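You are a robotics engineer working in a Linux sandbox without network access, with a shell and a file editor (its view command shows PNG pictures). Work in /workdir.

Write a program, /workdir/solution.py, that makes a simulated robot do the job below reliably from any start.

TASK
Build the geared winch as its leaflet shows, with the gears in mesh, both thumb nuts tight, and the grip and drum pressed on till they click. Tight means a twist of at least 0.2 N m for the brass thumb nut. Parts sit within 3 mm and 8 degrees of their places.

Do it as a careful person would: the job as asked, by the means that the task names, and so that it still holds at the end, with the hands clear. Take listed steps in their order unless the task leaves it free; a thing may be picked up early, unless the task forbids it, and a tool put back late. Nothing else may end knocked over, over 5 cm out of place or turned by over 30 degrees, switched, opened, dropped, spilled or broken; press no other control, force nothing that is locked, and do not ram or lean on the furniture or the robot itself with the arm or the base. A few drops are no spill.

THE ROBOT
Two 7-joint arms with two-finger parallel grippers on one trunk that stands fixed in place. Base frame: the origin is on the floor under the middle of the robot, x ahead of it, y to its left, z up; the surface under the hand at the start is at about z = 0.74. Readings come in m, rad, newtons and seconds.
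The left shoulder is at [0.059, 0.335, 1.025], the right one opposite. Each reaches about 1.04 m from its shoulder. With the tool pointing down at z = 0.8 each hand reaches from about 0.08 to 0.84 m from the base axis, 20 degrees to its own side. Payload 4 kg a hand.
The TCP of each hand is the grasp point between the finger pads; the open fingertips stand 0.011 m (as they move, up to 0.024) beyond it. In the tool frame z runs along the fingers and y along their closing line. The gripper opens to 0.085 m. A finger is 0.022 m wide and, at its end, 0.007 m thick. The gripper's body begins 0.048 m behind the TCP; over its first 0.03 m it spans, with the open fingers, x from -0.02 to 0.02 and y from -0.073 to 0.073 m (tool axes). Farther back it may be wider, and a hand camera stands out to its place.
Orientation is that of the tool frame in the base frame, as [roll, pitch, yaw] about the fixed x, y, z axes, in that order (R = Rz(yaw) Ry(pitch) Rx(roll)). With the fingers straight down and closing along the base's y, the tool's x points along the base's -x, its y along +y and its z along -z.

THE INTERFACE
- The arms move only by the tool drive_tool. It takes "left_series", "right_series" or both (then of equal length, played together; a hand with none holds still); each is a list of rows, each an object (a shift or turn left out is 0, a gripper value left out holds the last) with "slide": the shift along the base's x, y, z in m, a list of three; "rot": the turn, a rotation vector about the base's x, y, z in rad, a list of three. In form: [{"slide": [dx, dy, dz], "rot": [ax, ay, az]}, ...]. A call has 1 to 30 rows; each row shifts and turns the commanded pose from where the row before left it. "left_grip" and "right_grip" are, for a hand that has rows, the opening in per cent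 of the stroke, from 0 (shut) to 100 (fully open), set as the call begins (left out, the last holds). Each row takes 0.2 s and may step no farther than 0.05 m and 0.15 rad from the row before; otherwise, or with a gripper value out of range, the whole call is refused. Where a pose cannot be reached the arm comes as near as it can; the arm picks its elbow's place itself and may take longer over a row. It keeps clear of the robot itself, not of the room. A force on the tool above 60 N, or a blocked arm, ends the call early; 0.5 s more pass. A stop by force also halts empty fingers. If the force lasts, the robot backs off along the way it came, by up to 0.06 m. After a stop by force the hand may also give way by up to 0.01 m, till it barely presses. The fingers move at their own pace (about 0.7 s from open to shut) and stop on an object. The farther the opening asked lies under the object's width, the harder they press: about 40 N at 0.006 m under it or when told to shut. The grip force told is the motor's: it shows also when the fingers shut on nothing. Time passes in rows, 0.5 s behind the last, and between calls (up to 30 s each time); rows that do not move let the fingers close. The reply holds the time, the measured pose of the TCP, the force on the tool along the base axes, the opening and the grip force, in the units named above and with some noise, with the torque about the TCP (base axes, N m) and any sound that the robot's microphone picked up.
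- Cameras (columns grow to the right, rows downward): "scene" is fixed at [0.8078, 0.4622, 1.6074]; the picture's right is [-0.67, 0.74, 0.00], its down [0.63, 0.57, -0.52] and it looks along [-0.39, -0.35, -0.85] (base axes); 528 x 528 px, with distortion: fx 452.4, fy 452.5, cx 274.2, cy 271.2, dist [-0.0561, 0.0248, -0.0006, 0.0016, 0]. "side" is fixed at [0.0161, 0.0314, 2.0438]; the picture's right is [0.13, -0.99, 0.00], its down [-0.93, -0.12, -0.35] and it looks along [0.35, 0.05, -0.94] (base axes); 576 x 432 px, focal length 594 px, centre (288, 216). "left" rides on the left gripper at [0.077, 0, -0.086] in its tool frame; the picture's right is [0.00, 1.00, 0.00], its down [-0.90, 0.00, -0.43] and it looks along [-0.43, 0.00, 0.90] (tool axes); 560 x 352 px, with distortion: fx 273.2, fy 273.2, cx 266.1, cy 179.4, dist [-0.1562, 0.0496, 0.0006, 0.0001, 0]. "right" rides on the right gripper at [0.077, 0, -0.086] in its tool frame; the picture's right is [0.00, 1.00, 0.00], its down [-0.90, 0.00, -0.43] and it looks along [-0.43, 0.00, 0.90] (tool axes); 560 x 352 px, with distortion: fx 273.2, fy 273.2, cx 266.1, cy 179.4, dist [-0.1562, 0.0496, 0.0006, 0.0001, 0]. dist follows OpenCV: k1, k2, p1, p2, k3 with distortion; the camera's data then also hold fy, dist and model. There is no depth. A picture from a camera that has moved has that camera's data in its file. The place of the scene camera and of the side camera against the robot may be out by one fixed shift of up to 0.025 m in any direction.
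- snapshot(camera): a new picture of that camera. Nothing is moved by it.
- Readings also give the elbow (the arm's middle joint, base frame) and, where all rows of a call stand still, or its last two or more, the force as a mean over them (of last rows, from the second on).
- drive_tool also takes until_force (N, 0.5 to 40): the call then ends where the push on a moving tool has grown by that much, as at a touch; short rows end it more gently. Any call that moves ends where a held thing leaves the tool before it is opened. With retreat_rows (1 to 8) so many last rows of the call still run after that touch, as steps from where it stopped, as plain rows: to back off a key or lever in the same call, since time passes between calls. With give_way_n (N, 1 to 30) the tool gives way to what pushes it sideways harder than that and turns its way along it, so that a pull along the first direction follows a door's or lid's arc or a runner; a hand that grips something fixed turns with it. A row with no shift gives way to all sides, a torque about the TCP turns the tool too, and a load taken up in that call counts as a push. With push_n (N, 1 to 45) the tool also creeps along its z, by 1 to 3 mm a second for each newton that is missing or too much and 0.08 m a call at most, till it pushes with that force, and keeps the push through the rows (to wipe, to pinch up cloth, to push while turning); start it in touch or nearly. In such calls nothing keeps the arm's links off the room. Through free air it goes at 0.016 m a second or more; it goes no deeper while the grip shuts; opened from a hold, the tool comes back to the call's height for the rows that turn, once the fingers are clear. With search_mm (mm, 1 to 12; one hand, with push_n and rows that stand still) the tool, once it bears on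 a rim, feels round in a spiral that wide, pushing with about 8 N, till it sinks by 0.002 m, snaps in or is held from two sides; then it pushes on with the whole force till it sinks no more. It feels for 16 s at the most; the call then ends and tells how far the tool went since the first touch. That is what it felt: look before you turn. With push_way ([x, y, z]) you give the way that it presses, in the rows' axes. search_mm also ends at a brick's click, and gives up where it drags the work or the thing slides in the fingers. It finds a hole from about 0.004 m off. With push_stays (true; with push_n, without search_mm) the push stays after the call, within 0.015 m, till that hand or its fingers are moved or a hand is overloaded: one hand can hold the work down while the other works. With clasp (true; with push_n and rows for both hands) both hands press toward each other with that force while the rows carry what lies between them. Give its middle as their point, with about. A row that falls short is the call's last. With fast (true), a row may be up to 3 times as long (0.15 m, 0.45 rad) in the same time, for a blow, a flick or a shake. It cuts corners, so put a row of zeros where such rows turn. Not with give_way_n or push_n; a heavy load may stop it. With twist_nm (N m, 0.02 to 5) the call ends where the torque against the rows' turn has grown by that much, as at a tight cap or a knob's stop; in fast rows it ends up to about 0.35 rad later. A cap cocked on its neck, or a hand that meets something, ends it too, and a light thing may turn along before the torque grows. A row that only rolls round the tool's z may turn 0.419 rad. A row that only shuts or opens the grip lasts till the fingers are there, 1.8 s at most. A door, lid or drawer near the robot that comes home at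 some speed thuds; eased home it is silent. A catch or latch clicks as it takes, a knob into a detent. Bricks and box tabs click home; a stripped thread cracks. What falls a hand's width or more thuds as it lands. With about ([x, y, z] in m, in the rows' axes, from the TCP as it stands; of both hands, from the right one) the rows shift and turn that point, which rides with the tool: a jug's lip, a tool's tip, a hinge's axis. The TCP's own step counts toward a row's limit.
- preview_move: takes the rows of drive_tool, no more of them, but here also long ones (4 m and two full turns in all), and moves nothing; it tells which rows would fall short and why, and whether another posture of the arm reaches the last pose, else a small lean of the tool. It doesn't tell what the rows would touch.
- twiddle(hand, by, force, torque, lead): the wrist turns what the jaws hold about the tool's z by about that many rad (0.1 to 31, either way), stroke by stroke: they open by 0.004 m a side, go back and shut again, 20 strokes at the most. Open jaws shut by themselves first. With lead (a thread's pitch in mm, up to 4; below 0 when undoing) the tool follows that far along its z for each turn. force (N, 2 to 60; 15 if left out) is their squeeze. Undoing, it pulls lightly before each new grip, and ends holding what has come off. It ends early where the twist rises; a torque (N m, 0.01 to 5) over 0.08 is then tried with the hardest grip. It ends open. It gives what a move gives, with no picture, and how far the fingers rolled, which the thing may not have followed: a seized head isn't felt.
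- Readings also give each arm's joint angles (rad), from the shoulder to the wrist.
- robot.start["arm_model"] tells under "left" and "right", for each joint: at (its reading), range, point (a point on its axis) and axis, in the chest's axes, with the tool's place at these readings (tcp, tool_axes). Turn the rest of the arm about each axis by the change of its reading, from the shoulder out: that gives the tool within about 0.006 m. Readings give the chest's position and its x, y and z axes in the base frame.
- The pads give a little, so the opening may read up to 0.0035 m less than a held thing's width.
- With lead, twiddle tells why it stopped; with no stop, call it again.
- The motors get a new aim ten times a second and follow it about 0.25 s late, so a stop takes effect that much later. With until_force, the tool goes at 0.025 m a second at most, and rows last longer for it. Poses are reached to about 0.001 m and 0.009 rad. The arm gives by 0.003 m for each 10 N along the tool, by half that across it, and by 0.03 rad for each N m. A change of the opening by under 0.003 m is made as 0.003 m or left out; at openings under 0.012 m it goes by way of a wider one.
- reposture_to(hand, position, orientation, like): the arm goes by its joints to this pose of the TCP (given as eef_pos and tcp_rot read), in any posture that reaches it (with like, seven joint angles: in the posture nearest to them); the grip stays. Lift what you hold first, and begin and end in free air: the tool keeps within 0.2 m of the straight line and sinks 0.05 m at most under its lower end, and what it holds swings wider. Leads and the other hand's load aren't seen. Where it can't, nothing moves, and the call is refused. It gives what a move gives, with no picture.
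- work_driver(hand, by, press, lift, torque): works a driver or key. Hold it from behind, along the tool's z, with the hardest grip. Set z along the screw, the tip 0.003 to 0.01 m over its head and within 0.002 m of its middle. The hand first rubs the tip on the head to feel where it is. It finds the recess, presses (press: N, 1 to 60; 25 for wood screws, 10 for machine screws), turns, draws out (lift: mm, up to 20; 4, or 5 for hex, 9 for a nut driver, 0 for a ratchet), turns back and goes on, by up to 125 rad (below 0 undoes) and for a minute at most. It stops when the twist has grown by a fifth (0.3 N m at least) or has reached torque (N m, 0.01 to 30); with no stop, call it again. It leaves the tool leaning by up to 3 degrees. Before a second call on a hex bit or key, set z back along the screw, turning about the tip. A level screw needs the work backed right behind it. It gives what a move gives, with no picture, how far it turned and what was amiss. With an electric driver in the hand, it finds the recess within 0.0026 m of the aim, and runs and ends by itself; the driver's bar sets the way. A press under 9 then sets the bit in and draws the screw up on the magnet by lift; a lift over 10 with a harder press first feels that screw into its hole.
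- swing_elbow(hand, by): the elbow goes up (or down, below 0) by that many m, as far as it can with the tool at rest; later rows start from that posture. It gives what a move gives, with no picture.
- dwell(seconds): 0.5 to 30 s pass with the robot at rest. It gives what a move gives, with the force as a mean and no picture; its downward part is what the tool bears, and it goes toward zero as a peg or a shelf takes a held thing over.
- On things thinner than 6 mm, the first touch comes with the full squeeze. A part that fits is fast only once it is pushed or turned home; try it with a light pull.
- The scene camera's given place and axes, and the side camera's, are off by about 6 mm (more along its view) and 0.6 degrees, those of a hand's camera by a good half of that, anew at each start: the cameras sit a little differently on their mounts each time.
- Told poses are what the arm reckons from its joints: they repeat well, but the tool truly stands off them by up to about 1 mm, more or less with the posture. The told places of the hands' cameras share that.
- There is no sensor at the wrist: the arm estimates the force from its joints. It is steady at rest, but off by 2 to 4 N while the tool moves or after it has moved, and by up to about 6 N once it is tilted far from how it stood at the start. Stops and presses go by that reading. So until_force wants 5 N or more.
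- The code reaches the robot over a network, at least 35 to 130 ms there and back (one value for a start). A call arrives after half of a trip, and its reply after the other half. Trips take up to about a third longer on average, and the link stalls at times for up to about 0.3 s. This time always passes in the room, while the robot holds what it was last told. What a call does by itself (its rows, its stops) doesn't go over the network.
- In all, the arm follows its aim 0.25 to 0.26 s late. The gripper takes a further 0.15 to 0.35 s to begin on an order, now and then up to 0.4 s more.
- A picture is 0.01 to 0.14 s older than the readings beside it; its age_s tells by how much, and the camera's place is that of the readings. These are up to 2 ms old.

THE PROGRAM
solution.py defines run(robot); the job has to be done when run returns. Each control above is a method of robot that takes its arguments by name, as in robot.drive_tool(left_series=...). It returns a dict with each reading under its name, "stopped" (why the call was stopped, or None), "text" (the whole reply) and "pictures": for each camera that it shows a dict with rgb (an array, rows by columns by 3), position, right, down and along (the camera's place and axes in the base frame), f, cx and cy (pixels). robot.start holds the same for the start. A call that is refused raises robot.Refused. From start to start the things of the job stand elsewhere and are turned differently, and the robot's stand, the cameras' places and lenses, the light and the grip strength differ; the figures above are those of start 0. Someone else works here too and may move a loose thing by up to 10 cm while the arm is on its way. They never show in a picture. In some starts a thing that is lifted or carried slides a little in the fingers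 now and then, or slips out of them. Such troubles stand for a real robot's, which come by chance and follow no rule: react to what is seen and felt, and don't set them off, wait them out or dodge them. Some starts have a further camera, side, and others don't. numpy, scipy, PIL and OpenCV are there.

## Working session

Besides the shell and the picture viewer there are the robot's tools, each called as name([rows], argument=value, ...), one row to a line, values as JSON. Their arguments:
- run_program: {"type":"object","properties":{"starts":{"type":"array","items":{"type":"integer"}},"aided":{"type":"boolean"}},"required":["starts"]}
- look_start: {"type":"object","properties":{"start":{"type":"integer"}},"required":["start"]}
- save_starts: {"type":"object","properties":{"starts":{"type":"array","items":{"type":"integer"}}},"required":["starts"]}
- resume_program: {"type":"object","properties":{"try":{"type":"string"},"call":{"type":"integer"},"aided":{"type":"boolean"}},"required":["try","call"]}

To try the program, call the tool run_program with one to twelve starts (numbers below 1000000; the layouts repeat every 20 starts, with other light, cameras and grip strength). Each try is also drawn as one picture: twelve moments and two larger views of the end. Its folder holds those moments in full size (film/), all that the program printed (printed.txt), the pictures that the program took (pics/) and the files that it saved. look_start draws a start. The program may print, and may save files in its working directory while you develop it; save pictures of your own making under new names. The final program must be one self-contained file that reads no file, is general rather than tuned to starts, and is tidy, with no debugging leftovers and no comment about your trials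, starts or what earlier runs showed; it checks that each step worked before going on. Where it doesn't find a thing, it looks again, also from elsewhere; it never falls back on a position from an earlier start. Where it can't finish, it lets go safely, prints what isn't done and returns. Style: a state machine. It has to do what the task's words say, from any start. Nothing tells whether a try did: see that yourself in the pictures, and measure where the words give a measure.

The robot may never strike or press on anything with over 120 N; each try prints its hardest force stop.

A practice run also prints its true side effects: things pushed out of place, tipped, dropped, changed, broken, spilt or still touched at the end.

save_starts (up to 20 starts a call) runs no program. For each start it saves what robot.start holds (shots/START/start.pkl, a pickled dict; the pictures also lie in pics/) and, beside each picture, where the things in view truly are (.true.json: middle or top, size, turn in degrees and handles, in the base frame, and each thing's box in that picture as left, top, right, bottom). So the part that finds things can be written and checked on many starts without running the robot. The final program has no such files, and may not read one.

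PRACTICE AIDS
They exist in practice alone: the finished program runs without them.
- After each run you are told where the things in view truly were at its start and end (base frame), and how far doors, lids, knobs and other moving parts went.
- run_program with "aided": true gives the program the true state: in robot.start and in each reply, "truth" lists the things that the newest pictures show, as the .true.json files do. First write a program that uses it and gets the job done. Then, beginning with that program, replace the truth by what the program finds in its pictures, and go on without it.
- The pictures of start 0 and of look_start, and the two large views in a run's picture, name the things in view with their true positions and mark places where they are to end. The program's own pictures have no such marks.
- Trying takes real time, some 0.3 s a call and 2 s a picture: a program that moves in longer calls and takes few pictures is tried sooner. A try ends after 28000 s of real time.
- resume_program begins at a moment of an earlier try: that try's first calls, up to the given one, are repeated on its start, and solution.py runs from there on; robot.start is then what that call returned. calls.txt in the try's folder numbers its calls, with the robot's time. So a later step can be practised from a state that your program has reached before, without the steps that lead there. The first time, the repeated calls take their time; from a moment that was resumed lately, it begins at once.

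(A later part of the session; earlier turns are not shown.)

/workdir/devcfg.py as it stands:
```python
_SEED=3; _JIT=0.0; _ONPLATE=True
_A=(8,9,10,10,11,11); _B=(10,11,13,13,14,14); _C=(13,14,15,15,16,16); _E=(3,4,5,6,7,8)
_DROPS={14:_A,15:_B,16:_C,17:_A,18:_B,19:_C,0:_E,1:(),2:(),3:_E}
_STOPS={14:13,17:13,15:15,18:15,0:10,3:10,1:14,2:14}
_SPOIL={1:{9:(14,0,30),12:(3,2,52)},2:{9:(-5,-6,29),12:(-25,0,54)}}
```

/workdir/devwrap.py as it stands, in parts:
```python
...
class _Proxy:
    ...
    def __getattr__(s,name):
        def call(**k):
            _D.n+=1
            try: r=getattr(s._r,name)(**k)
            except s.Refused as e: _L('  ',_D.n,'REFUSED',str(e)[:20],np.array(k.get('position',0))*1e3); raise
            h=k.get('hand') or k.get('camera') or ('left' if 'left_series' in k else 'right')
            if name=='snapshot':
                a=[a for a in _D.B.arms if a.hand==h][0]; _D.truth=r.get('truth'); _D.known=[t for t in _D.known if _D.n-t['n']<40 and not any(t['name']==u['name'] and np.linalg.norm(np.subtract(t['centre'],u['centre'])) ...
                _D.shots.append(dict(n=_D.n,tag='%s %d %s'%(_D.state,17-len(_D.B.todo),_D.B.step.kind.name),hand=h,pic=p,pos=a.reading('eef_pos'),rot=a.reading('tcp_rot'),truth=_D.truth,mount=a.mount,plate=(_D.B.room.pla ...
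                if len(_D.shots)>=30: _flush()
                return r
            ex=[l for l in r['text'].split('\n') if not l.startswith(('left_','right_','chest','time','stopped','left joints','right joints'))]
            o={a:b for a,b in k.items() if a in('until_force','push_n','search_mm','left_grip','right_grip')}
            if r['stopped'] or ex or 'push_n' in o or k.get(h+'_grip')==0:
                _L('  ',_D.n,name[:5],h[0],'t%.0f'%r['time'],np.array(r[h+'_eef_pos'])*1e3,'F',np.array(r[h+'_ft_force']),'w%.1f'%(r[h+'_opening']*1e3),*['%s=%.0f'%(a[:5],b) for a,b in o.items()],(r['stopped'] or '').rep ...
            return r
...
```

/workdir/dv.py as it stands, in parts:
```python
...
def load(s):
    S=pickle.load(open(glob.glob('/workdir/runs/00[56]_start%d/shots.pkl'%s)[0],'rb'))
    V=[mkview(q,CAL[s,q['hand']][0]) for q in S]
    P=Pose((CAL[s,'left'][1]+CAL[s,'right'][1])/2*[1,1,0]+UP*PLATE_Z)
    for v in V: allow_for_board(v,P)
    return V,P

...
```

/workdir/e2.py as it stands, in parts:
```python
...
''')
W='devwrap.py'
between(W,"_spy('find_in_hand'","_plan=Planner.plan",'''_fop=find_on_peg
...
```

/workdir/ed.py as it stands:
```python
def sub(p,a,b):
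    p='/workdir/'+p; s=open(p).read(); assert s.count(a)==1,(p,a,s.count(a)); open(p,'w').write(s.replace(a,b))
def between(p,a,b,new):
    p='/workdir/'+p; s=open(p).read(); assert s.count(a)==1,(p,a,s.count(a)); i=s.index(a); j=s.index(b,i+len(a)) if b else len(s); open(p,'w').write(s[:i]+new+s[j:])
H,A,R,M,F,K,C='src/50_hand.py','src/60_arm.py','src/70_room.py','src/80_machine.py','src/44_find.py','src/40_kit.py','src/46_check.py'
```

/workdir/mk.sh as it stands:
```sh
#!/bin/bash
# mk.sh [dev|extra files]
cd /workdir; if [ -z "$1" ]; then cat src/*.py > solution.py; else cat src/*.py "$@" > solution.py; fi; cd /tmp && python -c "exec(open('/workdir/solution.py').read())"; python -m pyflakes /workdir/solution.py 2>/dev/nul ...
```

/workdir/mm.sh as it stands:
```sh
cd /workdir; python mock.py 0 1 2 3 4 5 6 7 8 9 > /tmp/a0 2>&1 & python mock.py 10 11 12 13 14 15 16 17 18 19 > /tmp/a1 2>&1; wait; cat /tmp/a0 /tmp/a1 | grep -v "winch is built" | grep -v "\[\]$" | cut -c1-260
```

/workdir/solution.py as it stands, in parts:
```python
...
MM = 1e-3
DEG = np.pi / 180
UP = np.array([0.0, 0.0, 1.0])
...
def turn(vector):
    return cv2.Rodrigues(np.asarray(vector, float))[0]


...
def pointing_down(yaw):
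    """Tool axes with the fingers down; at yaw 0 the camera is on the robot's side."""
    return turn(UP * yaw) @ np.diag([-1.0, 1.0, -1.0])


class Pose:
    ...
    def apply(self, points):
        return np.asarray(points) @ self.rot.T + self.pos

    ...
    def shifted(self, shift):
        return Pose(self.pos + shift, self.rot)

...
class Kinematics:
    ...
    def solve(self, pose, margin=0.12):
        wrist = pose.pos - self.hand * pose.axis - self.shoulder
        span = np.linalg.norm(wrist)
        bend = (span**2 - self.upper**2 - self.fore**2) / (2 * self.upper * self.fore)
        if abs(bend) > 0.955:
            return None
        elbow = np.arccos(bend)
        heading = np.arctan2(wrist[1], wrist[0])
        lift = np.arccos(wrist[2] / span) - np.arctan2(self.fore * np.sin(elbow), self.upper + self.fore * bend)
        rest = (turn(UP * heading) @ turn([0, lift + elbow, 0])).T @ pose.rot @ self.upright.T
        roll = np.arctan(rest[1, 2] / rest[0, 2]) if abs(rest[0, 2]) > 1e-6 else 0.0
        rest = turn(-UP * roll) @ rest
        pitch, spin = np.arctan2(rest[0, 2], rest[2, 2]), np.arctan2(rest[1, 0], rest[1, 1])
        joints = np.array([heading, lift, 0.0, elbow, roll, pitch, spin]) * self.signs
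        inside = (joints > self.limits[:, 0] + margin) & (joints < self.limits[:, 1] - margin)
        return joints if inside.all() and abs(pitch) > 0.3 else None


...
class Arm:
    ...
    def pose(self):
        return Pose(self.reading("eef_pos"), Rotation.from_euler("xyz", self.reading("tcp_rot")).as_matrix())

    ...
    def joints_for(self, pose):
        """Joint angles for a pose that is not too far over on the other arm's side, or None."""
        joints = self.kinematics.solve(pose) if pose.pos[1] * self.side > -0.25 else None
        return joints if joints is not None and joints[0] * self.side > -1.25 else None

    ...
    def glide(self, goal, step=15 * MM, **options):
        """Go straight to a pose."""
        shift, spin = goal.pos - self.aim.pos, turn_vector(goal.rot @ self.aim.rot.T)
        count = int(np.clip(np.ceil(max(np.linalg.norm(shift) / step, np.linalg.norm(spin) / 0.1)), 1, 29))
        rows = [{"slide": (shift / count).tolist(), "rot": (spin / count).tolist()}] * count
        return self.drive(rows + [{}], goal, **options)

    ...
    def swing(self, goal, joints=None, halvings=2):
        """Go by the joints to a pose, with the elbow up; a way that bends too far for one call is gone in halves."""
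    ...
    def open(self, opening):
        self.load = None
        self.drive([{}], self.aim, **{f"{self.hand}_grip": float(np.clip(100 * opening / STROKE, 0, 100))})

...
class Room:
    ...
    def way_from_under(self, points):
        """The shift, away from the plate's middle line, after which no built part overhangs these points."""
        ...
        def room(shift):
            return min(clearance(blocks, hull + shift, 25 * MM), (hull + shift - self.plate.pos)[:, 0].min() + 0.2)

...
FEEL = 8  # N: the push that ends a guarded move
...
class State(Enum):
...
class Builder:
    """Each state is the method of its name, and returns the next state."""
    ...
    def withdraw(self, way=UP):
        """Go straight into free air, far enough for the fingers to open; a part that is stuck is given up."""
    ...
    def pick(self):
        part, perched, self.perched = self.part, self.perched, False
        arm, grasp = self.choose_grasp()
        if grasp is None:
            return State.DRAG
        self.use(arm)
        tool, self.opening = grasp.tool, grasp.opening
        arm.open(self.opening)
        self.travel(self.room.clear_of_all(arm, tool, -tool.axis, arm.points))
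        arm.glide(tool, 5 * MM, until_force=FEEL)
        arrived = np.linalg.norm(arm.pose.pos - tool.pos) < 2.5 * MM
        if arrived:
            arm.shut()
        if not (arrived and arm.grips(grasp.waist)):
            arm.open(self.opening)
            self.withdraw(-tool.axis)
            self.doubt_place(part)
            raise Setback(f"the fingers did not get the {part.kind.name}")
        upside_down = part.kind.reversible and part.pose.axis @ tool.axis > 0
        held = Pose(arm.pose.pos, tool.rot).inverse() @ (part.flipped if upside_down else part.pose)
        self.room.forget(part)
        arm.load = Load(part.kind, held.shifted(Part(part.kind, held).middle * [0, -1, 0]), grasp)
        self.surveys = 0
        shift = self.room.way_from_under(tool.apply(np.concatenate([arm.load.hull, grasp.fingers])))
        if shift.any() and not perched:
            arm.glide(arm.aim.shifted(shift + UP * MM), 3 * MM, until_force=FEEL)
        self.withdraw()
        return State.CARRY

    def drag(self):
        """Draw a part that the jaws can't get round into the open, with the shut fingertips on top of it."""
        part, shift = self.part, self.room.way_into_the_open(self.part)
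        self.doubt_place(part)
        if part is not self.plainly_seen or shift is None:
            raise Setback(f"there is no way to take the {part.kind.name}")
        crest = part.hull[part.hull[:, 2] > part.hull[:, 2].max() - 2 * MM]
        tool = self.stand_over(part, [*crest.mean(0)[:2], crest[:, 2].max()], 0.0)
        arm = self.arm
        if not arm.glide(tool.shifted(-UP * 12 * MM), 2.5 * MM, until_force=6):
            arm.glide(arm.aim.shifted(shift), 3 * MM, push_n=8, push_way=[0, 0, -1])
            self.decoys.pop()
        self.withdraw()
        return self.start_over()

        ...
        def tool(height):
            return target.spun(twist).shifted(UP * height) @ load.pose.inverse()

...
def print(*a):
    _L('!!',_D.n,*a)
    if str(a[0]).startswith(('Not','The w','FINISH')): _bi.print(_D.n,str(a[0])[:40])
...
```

```bash
cd /workdir; sed -n '987,1062p' runs/023_start116/log.txt | grep -v 'None$' | cut -c1-150 | uniq | head -70; sed -n '1255,1272p' runs/023_start116/log.txt | cut -c1-150; grep -c REFUSED runs/023*/log.txt
```

```text
!! 936 CARRY: the drum has left the fingers
936 RECOVER 16 drum t2725 real3645
   937 drive r t2726 [415.2 -34.3 850.9] F [1.5 0.1 1.6] w45.6 right=54  head pan, tilt: [-0.175, 1.147]
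   938 drive r t2727 [415.2 -34.3 851. ] F [1.5 0.1 1.4] w45.6  head pan, tilt: [-0.175, 1.147]
   939 drive r t2729 [415.2 -34.3 850.9] F [1.6 0.1 1.5] w85.1 right=100  head pan, tilt: [-0.175, 1.147]
   940 repos r t2730 [466.1 -39.7 894. ] F [1.  0.2 1.6] w85.1  head pan, tilt: [-0.175, 1.147]
   941 drive r t2731 [465.9 -39.6 894.1] F [0.7 0.  1.5] w85.1  head pan, tilt: [-0.175, 1.147]
   943 repos r t2738 [427.5 -29.4 894.2] F [0.2 0.1 1.4] w85.1  head pan, tilt: [-0.175, 1.147]
   944 drive r t2739 [427.5 -29.4 894.1] F [0.1 0.  1.4] w85.1  head pan, tilt: [-0.175, 1.147]
945 SURVEY 16 drum t2739 real3657
   946 repos r t2752 [415.  -94.9 963. ] F [ 1.7 -0.4  1.1] w85.1  head pan, tilt: [-0.175, 1.147]
   947 drive r t2753 [414.9 -95.  962.9] F [ 1.7 -0.5  1.1] w85.1  head pan, tilt: [-0.175, 1.147]
   949 repos r t2756 [ 414.1 -315.4  963.3] F [2.1 1.3 1.4] w85.1  head pan, tilt: [-0.175, 1.147]
   950 drive r t2756 [ 414.2 -315.   963.3] F [2.1 1.2 1.4] w85.1  head pan, tilt: [-0.175, 1.147]
   952 repos r t2766 [ 414.  -314.9  963.6] F [ 2.  -0.3  0.6] w85.1  head pan, tilt: [-0.175, 1.147]
   953 drive r t2767 [ 414.  -314.9  963.6] F [ 2.1 -0.3  0.6] w85.1  head pan, tilt: [-0.175, 1.147]
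   955 repos r t2769 [414.8 -94.8 962.9] F [ 1.2 -0.5  0.3] w85.1  head pan, tilt: [-0.175, 1.147]
   956 drive r t2770 [414.9 -95.4 962.9] F [ 1.6 -0.3  0.5] w85.1  head pan, tilt: [-0.175, 1.147]
   958 repos r t2773 [ 299.8 -380.  1000.1] F [2.1 0.5 1.9] w85.1  head pan, tilt: [-0.175, 1.147]
   959 repos l t2781 [415.7 125.1 962.4] F [-0.8 -0.7  1. ] w84.8  head pan, tilt: [-0.175, 1.147]
   960 drive l t2781 [415.7 125.2 962.6] F [-0.7 -0.7  1. ] w84.8  head pan, tilt: [-0.175, 1.147]
   962 repos l t2784 [415.9 345.3 962.9] F [ 0.  -1.1  1.6] w84.8  head pan, tilt: [-0.175, 1.147]
   963 drive l t2784 [416.2 344.8 962.9] F [ 0.  -1.2  1.6] w84.8  head pan, tilt: [-0.175, 1.147]
   965 repos l t2794 [415.6 344.9 963.2] F [ 0.  -0.2 -0.7] w84.8  head pan, tilt: [-0.175, 1.147]
   966 drive l t2795 [415.6 344.9 963.2] F [ 0.  -0.2 -0.7] w84.8  head pan, tilt: [-0.175, 1.147]
   968 repos l t2798 [415.5 124.8 962.8] F [ 0.9 -0.3  1.7] w84.8  head pan, tilt: [-0.175, 1.147]
   969 drive l t2798 [415.6 124.9 962.9] F [ 1.  -0.4  1.7] w84.8  head pan, tilt: [-0.175, 1.147]
    find_leaflet 0.4s [629.2   0.3 740. ] 8
    likeliest 0.0s 1 of 1; 0.87 [360. -25. 760.] err [ 0.3 -0.4  0. ] tilt 180; 0.41 [443. 112. 822.] err [ 82.7 137.4  62.1] tilt 180; 0.35 [447. -75
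970 LOCATE 16 drum t2798 real3697
   971 repos l t2805 [360.7 -25.7 849.9] F [ 0.1 -0.7 -0.6] w84.8  head pan, tilt: [-0.175, 1.147]
   972 drive l t2806 [360.9 -25.6 850.3] F [ 0.2 -0.8 -0.6] w84.8  head pan, tilt: [-0.175, 1.147]
   974 repos l t2815 [360.5 -25.5 850.1] F [-1.4 -0.2  1.6] w84.8  head pan, tilt: [-0.175, 1.147]
   975 drive l t2816 [360.5 -25.4 850.1] F [-1.4 -0.2  1.6] w84.8  head pan, tilt: [-0.175, 1.147]
    pinpoint 1.6s drum 0.79 [360.2 -25.7 760. ] tilt 180 hd -90.0 err [ 0.2 -0.7 -0. ] tilt 180
    identify 1.6s drum 2 views 0.79 
   977 repos l t2832 [360.5 -25.2 849.8] F [ 0.1  0.3 -0.4] w84.8  head pan, tilt: [-0.175, 1.147]
   978 drive l t2833 [360.5 -25.2 849.8] F [ 0.1  0.3 -0.4] w84.8  head pan, tilt: [-0.175, 1.147]
   980 repos l t2842 [360.2 -25.4 849.9] F [-1.  -1.4  0.7] w84.8  head pan, tilt: [-0.175, 1.147]
   981 drive l t2843 [360.3 -25.4 849.9] F [-0.9 -1.4  0.7] w84.8  head pan, tilt: [-0.175, 1.147]
    pinpoint 3.0s drum 0.78 [360.  -25.8 760. ] tilt 180 hd 90.0 err [-0.  -0.8 -0. ] tilt 180
    identify 3.0s drum 4 views 0.78 
    plan 20.2s left lean 60 tip [ 2.1 -2.1 10. ] open 46 cost 31.01 tooltilt 60
   983 drive l t2870 [360.3 -25.4 849.9] F [-1.  -1.4  0.7] w46.1 left_=54  head pan, tilt: [-0.175, 1.147]
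   984 repos l t2871 [360.8 -26.  870.8] F [-1.8 -0.8 -0.1] w46.1  head pan, tilt: [-0.175, 1.147]
   985 REFUSED it found no way ther [ 268.6 -117.2  887.3]
   986 repos l t2875 [318.1 -55.6 850.9] F [-1.8  1.4 -1.6] w46.1  head pan, tilt: [-0.175, 1.147]
   987 REFUSED it found no way ther [ 268.6 -117.2  887.3]
   988 repos l t2877 [300.  -82.7 863. ] F [-1.3  0.7  0.9] w46.1  head pan, tilt: [-0.175, 1.147]
   989 REFUSED it found no way ther [ 268.6 -117.2  887.3]
   990 drive l t2879 [300.  -82.2 942.8] F [ 0.1 -2.1 -2.5] w46.1  head pan, tilt: [-0.175, 1.147]
   991 repos l t2883 [ 380.2  -99.8 1000.1] F [-2.8  0.  -2.9] w46.1  head pan, tilt: [-0.175, 1.147]
   992 REFUSED it found no way ther [255.9 -90.  937.3]
   993 repos l t2886 [308.5 -80.2 936.9] F [-3.  -1.9 -0.3] w46.1  head pan, tilt: [-0.175, 1.147]
   994 REFUSED it found no way ther [255.9 -90.  937.3]
   995 repos l t2888 [282.5 -79.3 931. ] F [ 0.2 -0.8 -1.3] w46.1  head pan, tilt: [-0.175, 1.147]
   996 REFUSED it found no way ther [255.9 -90.  937.3]
   997 drive l t2889 [ 282.5  -79.1 1000.5] F [-1.6 -1.5 -1.9] w46.1  head pan, tilt: [-0.175, 1.147]
   998 repos l t2893 [379.9 -97.8 999.6] F [0.2 0.6 0.9] w46.1  head pan, tilt: [-0.175, 1.147]
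   999 REFUSED it found no way ther [226.3 -26.5 997.3]
   1000 repos l t2896 [278.4 -48.1 961.7] F [-1.1 -1.9  0.8] w46.1  head pan, tilt: [-0.175, 1.147]
   1001 REFUSED it found no way ther [226.3 -26.5 997.3]
   1002 repos l t2898 [249.8 -29.8 972.5] F [-1.4 -0.6 -2. ] w46.1  head pan, tilt: [-0.175, 1.147]
   1003 REFUSED it found no way ther [226.3 -26.5 997.3]
   1004 drive l t2899 [ 249.5  -29.7 1000.7] F [-2.4 -1.2 -1.6] w46.1  head pan, tilt: [-0.175, 1.147]
!! 1004 PICK: the left arm has no free way
1004 RECOVER 16 drum t2899 real3788
   1005 drive l t2900 [ 249.5  -29.6 1000.3] F [-2.4 -1.1 -1.5] w46.1  head pan, tilt: [-0.175, 1.147]
   1006 drive l t2902 [ 249.5  -29.6 1000.4] F [-2.4 -1.2 -1.6] w84.8 left_=100  head pan, tilt: [-0.175, 1.147]
   1007 repos l t2907 [465.4 -40.5 893.3] F [-1.5 -0.3 -1.4] w84.8  head pan, tilt: [-0.175, 1.147]
    pinpoint 1.5s drum 1.01 [ 340.1 -186.5  765.7] tilt 90 hd 0.1 err [ 1.1 -0.5 -0.3] tilt 91
    identify 1.5s drum 2 views 1.01 
   1182 repos r t3455 [ 334.5 -184.9  857.1] F [1.  0.1 0.6] w85.1  head pan, tilt: [-0.175, 1.147]
   1183 drive r t3455 [ 334.5 -184.9  857.1] F [1.  0.  0.4] w85.1  head pan, tilt: [-0.175, 1.147]
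   1185 repos r t3465 [ 334.5 -185.   857.4] F [1.9 1.9 1.6] w85.1  head pan, tilt: [-0.175, 1.147]
   1186 drive r t3466 [ 334.5 -185.   857.5] F [1.7 1.9 1.8] w85.1  head pan, tilt: [-0.175, 1.147]
    pinpoint 2.9s drum 0.99 [ 340.  -186.6  765.7] tilt 90 hd 0.2 err [ 1.  -0.6 -0.3] tilt 91
    identify 2.9s drum 4 views 0.99 
    plan 1.4s right lean 40 tip [0.  0.  7.5] open 46 cost 3.69 tooltilt 50
   1188 drive r t3472 [ 334.5 -185.   857.5] F [1.9 2.  1.7] w45.1 right=54  head pan, tilt: [-0.175, 1.147]
   1189 repos r t3475 [ 415.4 -230.1  841.4] F [1.  1.9 1.7] w45.1  head pan, tilt: [-0.175, 1.147]
   1190 drive r t3480 [ 351.2 -193.1  779.4] F [2.8 0.  1.9] w45.1 until=8  head pan, tilt: [-0.175, 1.147]
   1191 drive r t3482 [ 351.2 -193.2  779.4] F [2.5 0.  1.8] w33.3 right=0  head pan, tilt: [-0.175, 1.147]
   1192 drive r t3485 [ 351.2 -193.5  849.7] F [2.  1.4 0.1] w33.3 until=18  head pan, tilt: [-0.175, 1.147]
   1193 repos r t3487 [434.5 -45.9 860.1] F [1.5 0.  1.4] w33.3  head pan, tilt: [-0.175, 1.147]
FORCED DROP 1 [434.8 -45.9 860.2]
   1194 drive r t3489 [434.8 -45.2 860.1] F [ 1.8 -0.2  1.3] w38.7 right=45  head pan, tilt: [-0.175, 1.147]
!! 1194 CARRY: the drum has left the fingers
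runs/023_start114/log.txt:0
runs/023_start115/log.txt:0
runs/023_start116/log.txt:39
runs/023_start117/log.txt:1
runs/023_start118/log.txt:1
runs/023_start119/log.txt:2
runs/023_start120/log.txt:0
runs/023_start121/log.txt:0
runs/023_start122/log.txt:2
runs/023_start123/log.txt:2
```

```bash
cd /workdir; cat > exp9.py <<'E'

def run(robot):
    np.set_printoptions(precision=2,suppress=True,linewidth=200)
    log=open('log.txt','w')
    def L(*a): print(*a,file=log,flush=True)
    B=Builder(robot); l,r=B.arms
    r.swing(r.home); l.swing(l.home); L('hand',l.kinematics.hand)
    for y,tilt,az,yaw in [(y,t,az,yaw) for y in (.1,0,-.1,-.2) for t,az in ((25,0),(50,0),(50,45)) for yaw in (0,180)]:
        last=None; why='end'
        try: l.swing(Pose([.45,y,.95],pointing_down(np.pi)))
        except Exception as e: L('hub',e)
        for wx in np.arange(.30,.0,-.02):
            rot=turn(UP*az*DEG)@turn([0,-tilt*DEG,0])@pointing_down(yaw*DEG); p=Pose([wx+rot[0,2]*l.kinematics.hand,y,.88],rot)
            if l.joints_for(p) is None: why='ik'; continue
            try: l.swing(p,halvings=0); last=(p.pos-l.kinematics.hand*p.axis); why='ok'
            except (robot.Refused,Setback) as e: why='REFUSED at %.2f %s'%(wx,str(e)[:60]); break
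        L(y,tilt,az,yaw,'last wrist',last,why)
E
cat src/[0-8]*.py exp9.py > solution.py
```

```text
(no output)
```

run_program(starts=[119], aided=true)

```text
start 119: the program ran to its end; ended at 492 s after 311 calls; force stops 0; side effects: none; picture: runs/024_start119/film.png
truly, at the start (base frame, m): steel axle middle [0.51, 0.231, 0.768], turned -90.0 degrees; steel axle middle [0.51, 0.197, 0.768], turned -90.0 degrees; steel axle middle [0.51, 0.163, 0.768], turned -90.0 degrees; steel axle middle [0.51, 0.129, 0.768], turned -90.0 degrees; short spacer middle [0.463, 0.303, 0.753], turned 176.0 degrees; tall spacer middle [0.605, 0.317, 0.758], turned 27.0 degrees; red drive pinion middle [0.75, -0.214, 0.774], turned 70.0 degrees; green double gear middle [0.683, -0.212, 0.757], turned -100.0 degrees; blue double gear middle [0.481, -0.212, 0.757], turned 27.0 degrees; yellow output gear middle [0.456, -0.127, 0.765], turned -77.0 degrees; bridge pillar middle [0.669, 0.316, 0.763], turned -49.0 degrees; bridge pillar middle [0.721, 0.201, 0.763], turned -11.0 degrees; winch bridge middle [0.515, -0.035, 0.761], turned -90.0 degrees; brass thumb nut middle [0.649, 0.168, 0.755], turned -158.0 degrees; brass thumb nut middle [0.749, 0.127, 0.755], turned -110.0 degrees; red drive grip middle [0.463, 0.085, 0.757], turned -82.0 degrees
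truly, at the end (base frame, m): steel axle middle [0.51, 0.231, 0.768], turned -90.0 degrees; steel axle middle [0.51, 0.197, 0.768], turned -90.0 degrees; steel axle middle [0.51, 0.163, 0.768], turned -90.0 degrees; steel axle middle [0.51, 0.129, 0.768], turned -90.0 degrees; short spacer middle [0.463, 0.303, 0.753], turned 176.0 degrees; tall spacer middle [0.605, 0.317, 0.758], turned 27.0 degrees; red drive pinion middle [0.75, -0.214, 0.774], turned 70.0 degrees; green double gear middle [0.683, -0.212, 0.757], turned -100.0 degrees; blue double gear middle [0.481, -0.212, 0.757], turned 27.0 degrees; yellow output gear middle [0.456, -0.127, 0.765], turned -77.0 degrees; bridge pillar middle [0.669, 0.316, 0.763], turned -49.0 degrees; bridge pillar middle [0.721, 0.201, 0.763], turned -11.0 degrees; winch bridge middle [0.515, -0.035, 0.761], turned -90.0 degrees; brass thumb nut middle [0.649, 0.168, 0.755], turned -158.0 degrees; brass thumb nut middle [0.749, 0.127, 0.755], turned -110.0 degrees; red drive grip middle [0.463, 0.085, 0.757], turned -82.0 degrees
```

```bash
cd /workdir; cat runs/024_start119/log.txt
```

```text
hand 0.3095009192223541
0.1 25 0 0 last wrist [0.16 0.1  1.16] ik
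0.1 25 0 180 last wrist [0.16 0.1  1.16] ik
0.1 50 0 0 last wrist [0.22 0.1  1.08] ik
0.1 50 0 180 last wrist [0.22 0.1  1.08] ik
0.1 50 45 0 last wrist [ 0.04 -0.07  1.08] REFUSED at 0.02 it found no way there; nothing moved
0.1 50 45 180 last wrist [ 0.04 -0.07  1.08] REFUSED at 0.02 it found no way there; nothing moved
0 25 0 0 last wrist [0.04 0.   1.16] REFUSED at 0.02 it found no way there; nothing moved
0 25 0 180 last wrist [0.04 0.   1.16] REFUSED at 0.02 it found no way there; nothing moved
0 50 0 0 last wrist [0.02 0.   1.08] ok
0 50 0 180 last wrist [0.02 0.   1.08] ok
0 50 45 0 last wrist [ 0.04 -0.17  1.08] REFUSED at 0.02 it found no way there; nothing moved
0 50 45 180 last wrist [ 0.06 -0.17  1.08] REFUSED at 0.04 it found no way there; nothing moved
-0.1 25 0 0 last wrist [ 0.02 -0.1   1.16] ok
-0.1 25 0 180 last wrist [ 0.02 -0.1   1.16] ok
-0.1 50 0 0 last wrist [ 0.04 -0.1   1.08] REFUSED at 0.02 it found no way there; nothing moved
-0.1 50 0 180 last wrist [ 0.04 -0.1   1.08] REFUSED at 0.02 it found no way there; nothing moved
-0.1 50 45 0 last wrist [ 0.16 -0.27  1.08] REFUSED at 0.14 it found no way there; nothing moved
-0.1 50 45 180 last wrist [ 0.16 -0.27  1.08] REFUSED at 0.14 it found no way there; nothing moved
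-0.2 25 0 0 last wrist [ 0.04 -0.2   1.16] REFUSED at 0.02 it found no way there; nothing moved
-0.2 25 0 180 last wrist [ 0.04 -0.2   1.16] REFUSED at 0.02 it found no way there; nothing moved
-0.2 50 0 0 last wrist [ 0.04 -0.2   1.08] REFUSED at 0.02 it found no way there; nothing moved
-0.2 50 0 180 last wrist [ 0.04 -0.2   1.08] REFUSED at 0.02 it found no way there; nothing moved
-0.2 50 45 0 last wrist None REFUSED at 0.24 it found no way there; nothing moved
-0.2 50 45 180 last wrist None REFUSED at 0.24 it found no way there; nothing moved
```

```bash
cd /workdir; cat > e1.py <<'E'
from ed import *
between(A,'''        """Joint angles for a pose that is not too far over''','''        return joints if''','''        """Joint angles for a pose that keeps the hand and the wrist off the trunk and the other arm, or None."""
        ahead, aside, _ = (pose.pos - self.kinematics.hand * pose.axis) * [1, self.side, 1]
        is_free = pose.pos[1] * self.side > -0.25 and ahead > (0.06 if aside > -0.2 else 0.42)
        joints = self.kinematics.solve(pose) if is_free else None
''')
between(M,'''        shift = self.room.way_from_under(''','''    def drag''','''        shift = self.room.way_from_under(tool.apply(np.concatenate([arm.load.hull, grasp.fingers])))
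        overhung = shift.any() and not perched
        if overhung:
            arm.glide(arm.aim.shifted(shift + UP * MM), 3 * MM, until_force=FEEL)
        self.withdraw()
        return State.PUT_BY if overhung else State.CARRY

''')
sub('devwrap.py',"'stopped','left joints'","'stopped','head','stops so','left joints'")
E
PYTHONPATH=. python e1.py; bash mk.sh; awk 'length>120' solution.py | wc -l; awk 'length>130' solution.py | wc -l; bash mm.sh
```

```text
13
0
1 t1129 {'r': 150, 'd': 272, 's': 100} 40s ['yellow  r c2.3 lean30 tilt14 0s']
3 t1107 {'r': 149, 'd': 270, 's': 98} 39s ['short s l c1.9 lean10 tilt10 1s']
4 t1178 {'r': 155, 'd': 276, 's': 104} 43s ['green d r c2.0 lean20 tilt6 0s', 'pillar l c5.4 lean50 tilt40 2s']
7 t1151 {'r': 152, 'd': 274, 's': 102} 39s ['tall sp l c5.2 lean30 tilt60 2s', 'yellow  r c2.2 lean30 tilt10 0s']
8 t1142 {'r': 151, 'd': 274, 's': 102} 35s ['green d r c1.9 lean20 tilt5 0s']
9 t1191 {'r': 155, 'd': 276, 's': 104} 38s ['short s l c1.8 lean10 tilt10 1s', 'pillar l c5.8 lean30 tilt60 3s']
10 t1157 {'r': 152, 'd': 272, 's': 100} 41s ['pillar r c4.3 lean50 tilt40 2s']
11 t1155 {'r': 155, 'd': 274, 's': 102} 34s ['thumb n l c3.8 lean50 tilt40 1s']
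12 t1212 {'r': 155, 'd': 278, 's': 106} 39s ['short s l c7.0 lean30 tilt60 2s', 'blue do r c1.9 lean20 tilt6 0s', 'yellow  r c1.6 lean20 tilt6 0s']
16 t1148 {'r': 157, 'd': 276, 's': 104} 39s ['short s l c8.0 lean60 tilt30 2s', 'thumb n l c2.8 lean50 tilt12 1s']
18 t1117 {'r': 147, 'd': 270, 's': 98} 49s ['short s l c1.4 lean0 tilt0 1s']
```

```bash
cd /workdir; cp -r src src_bak6; bash mk.sh devwrap.py devlay.py devcfg.py
```

```text
(no output)
```

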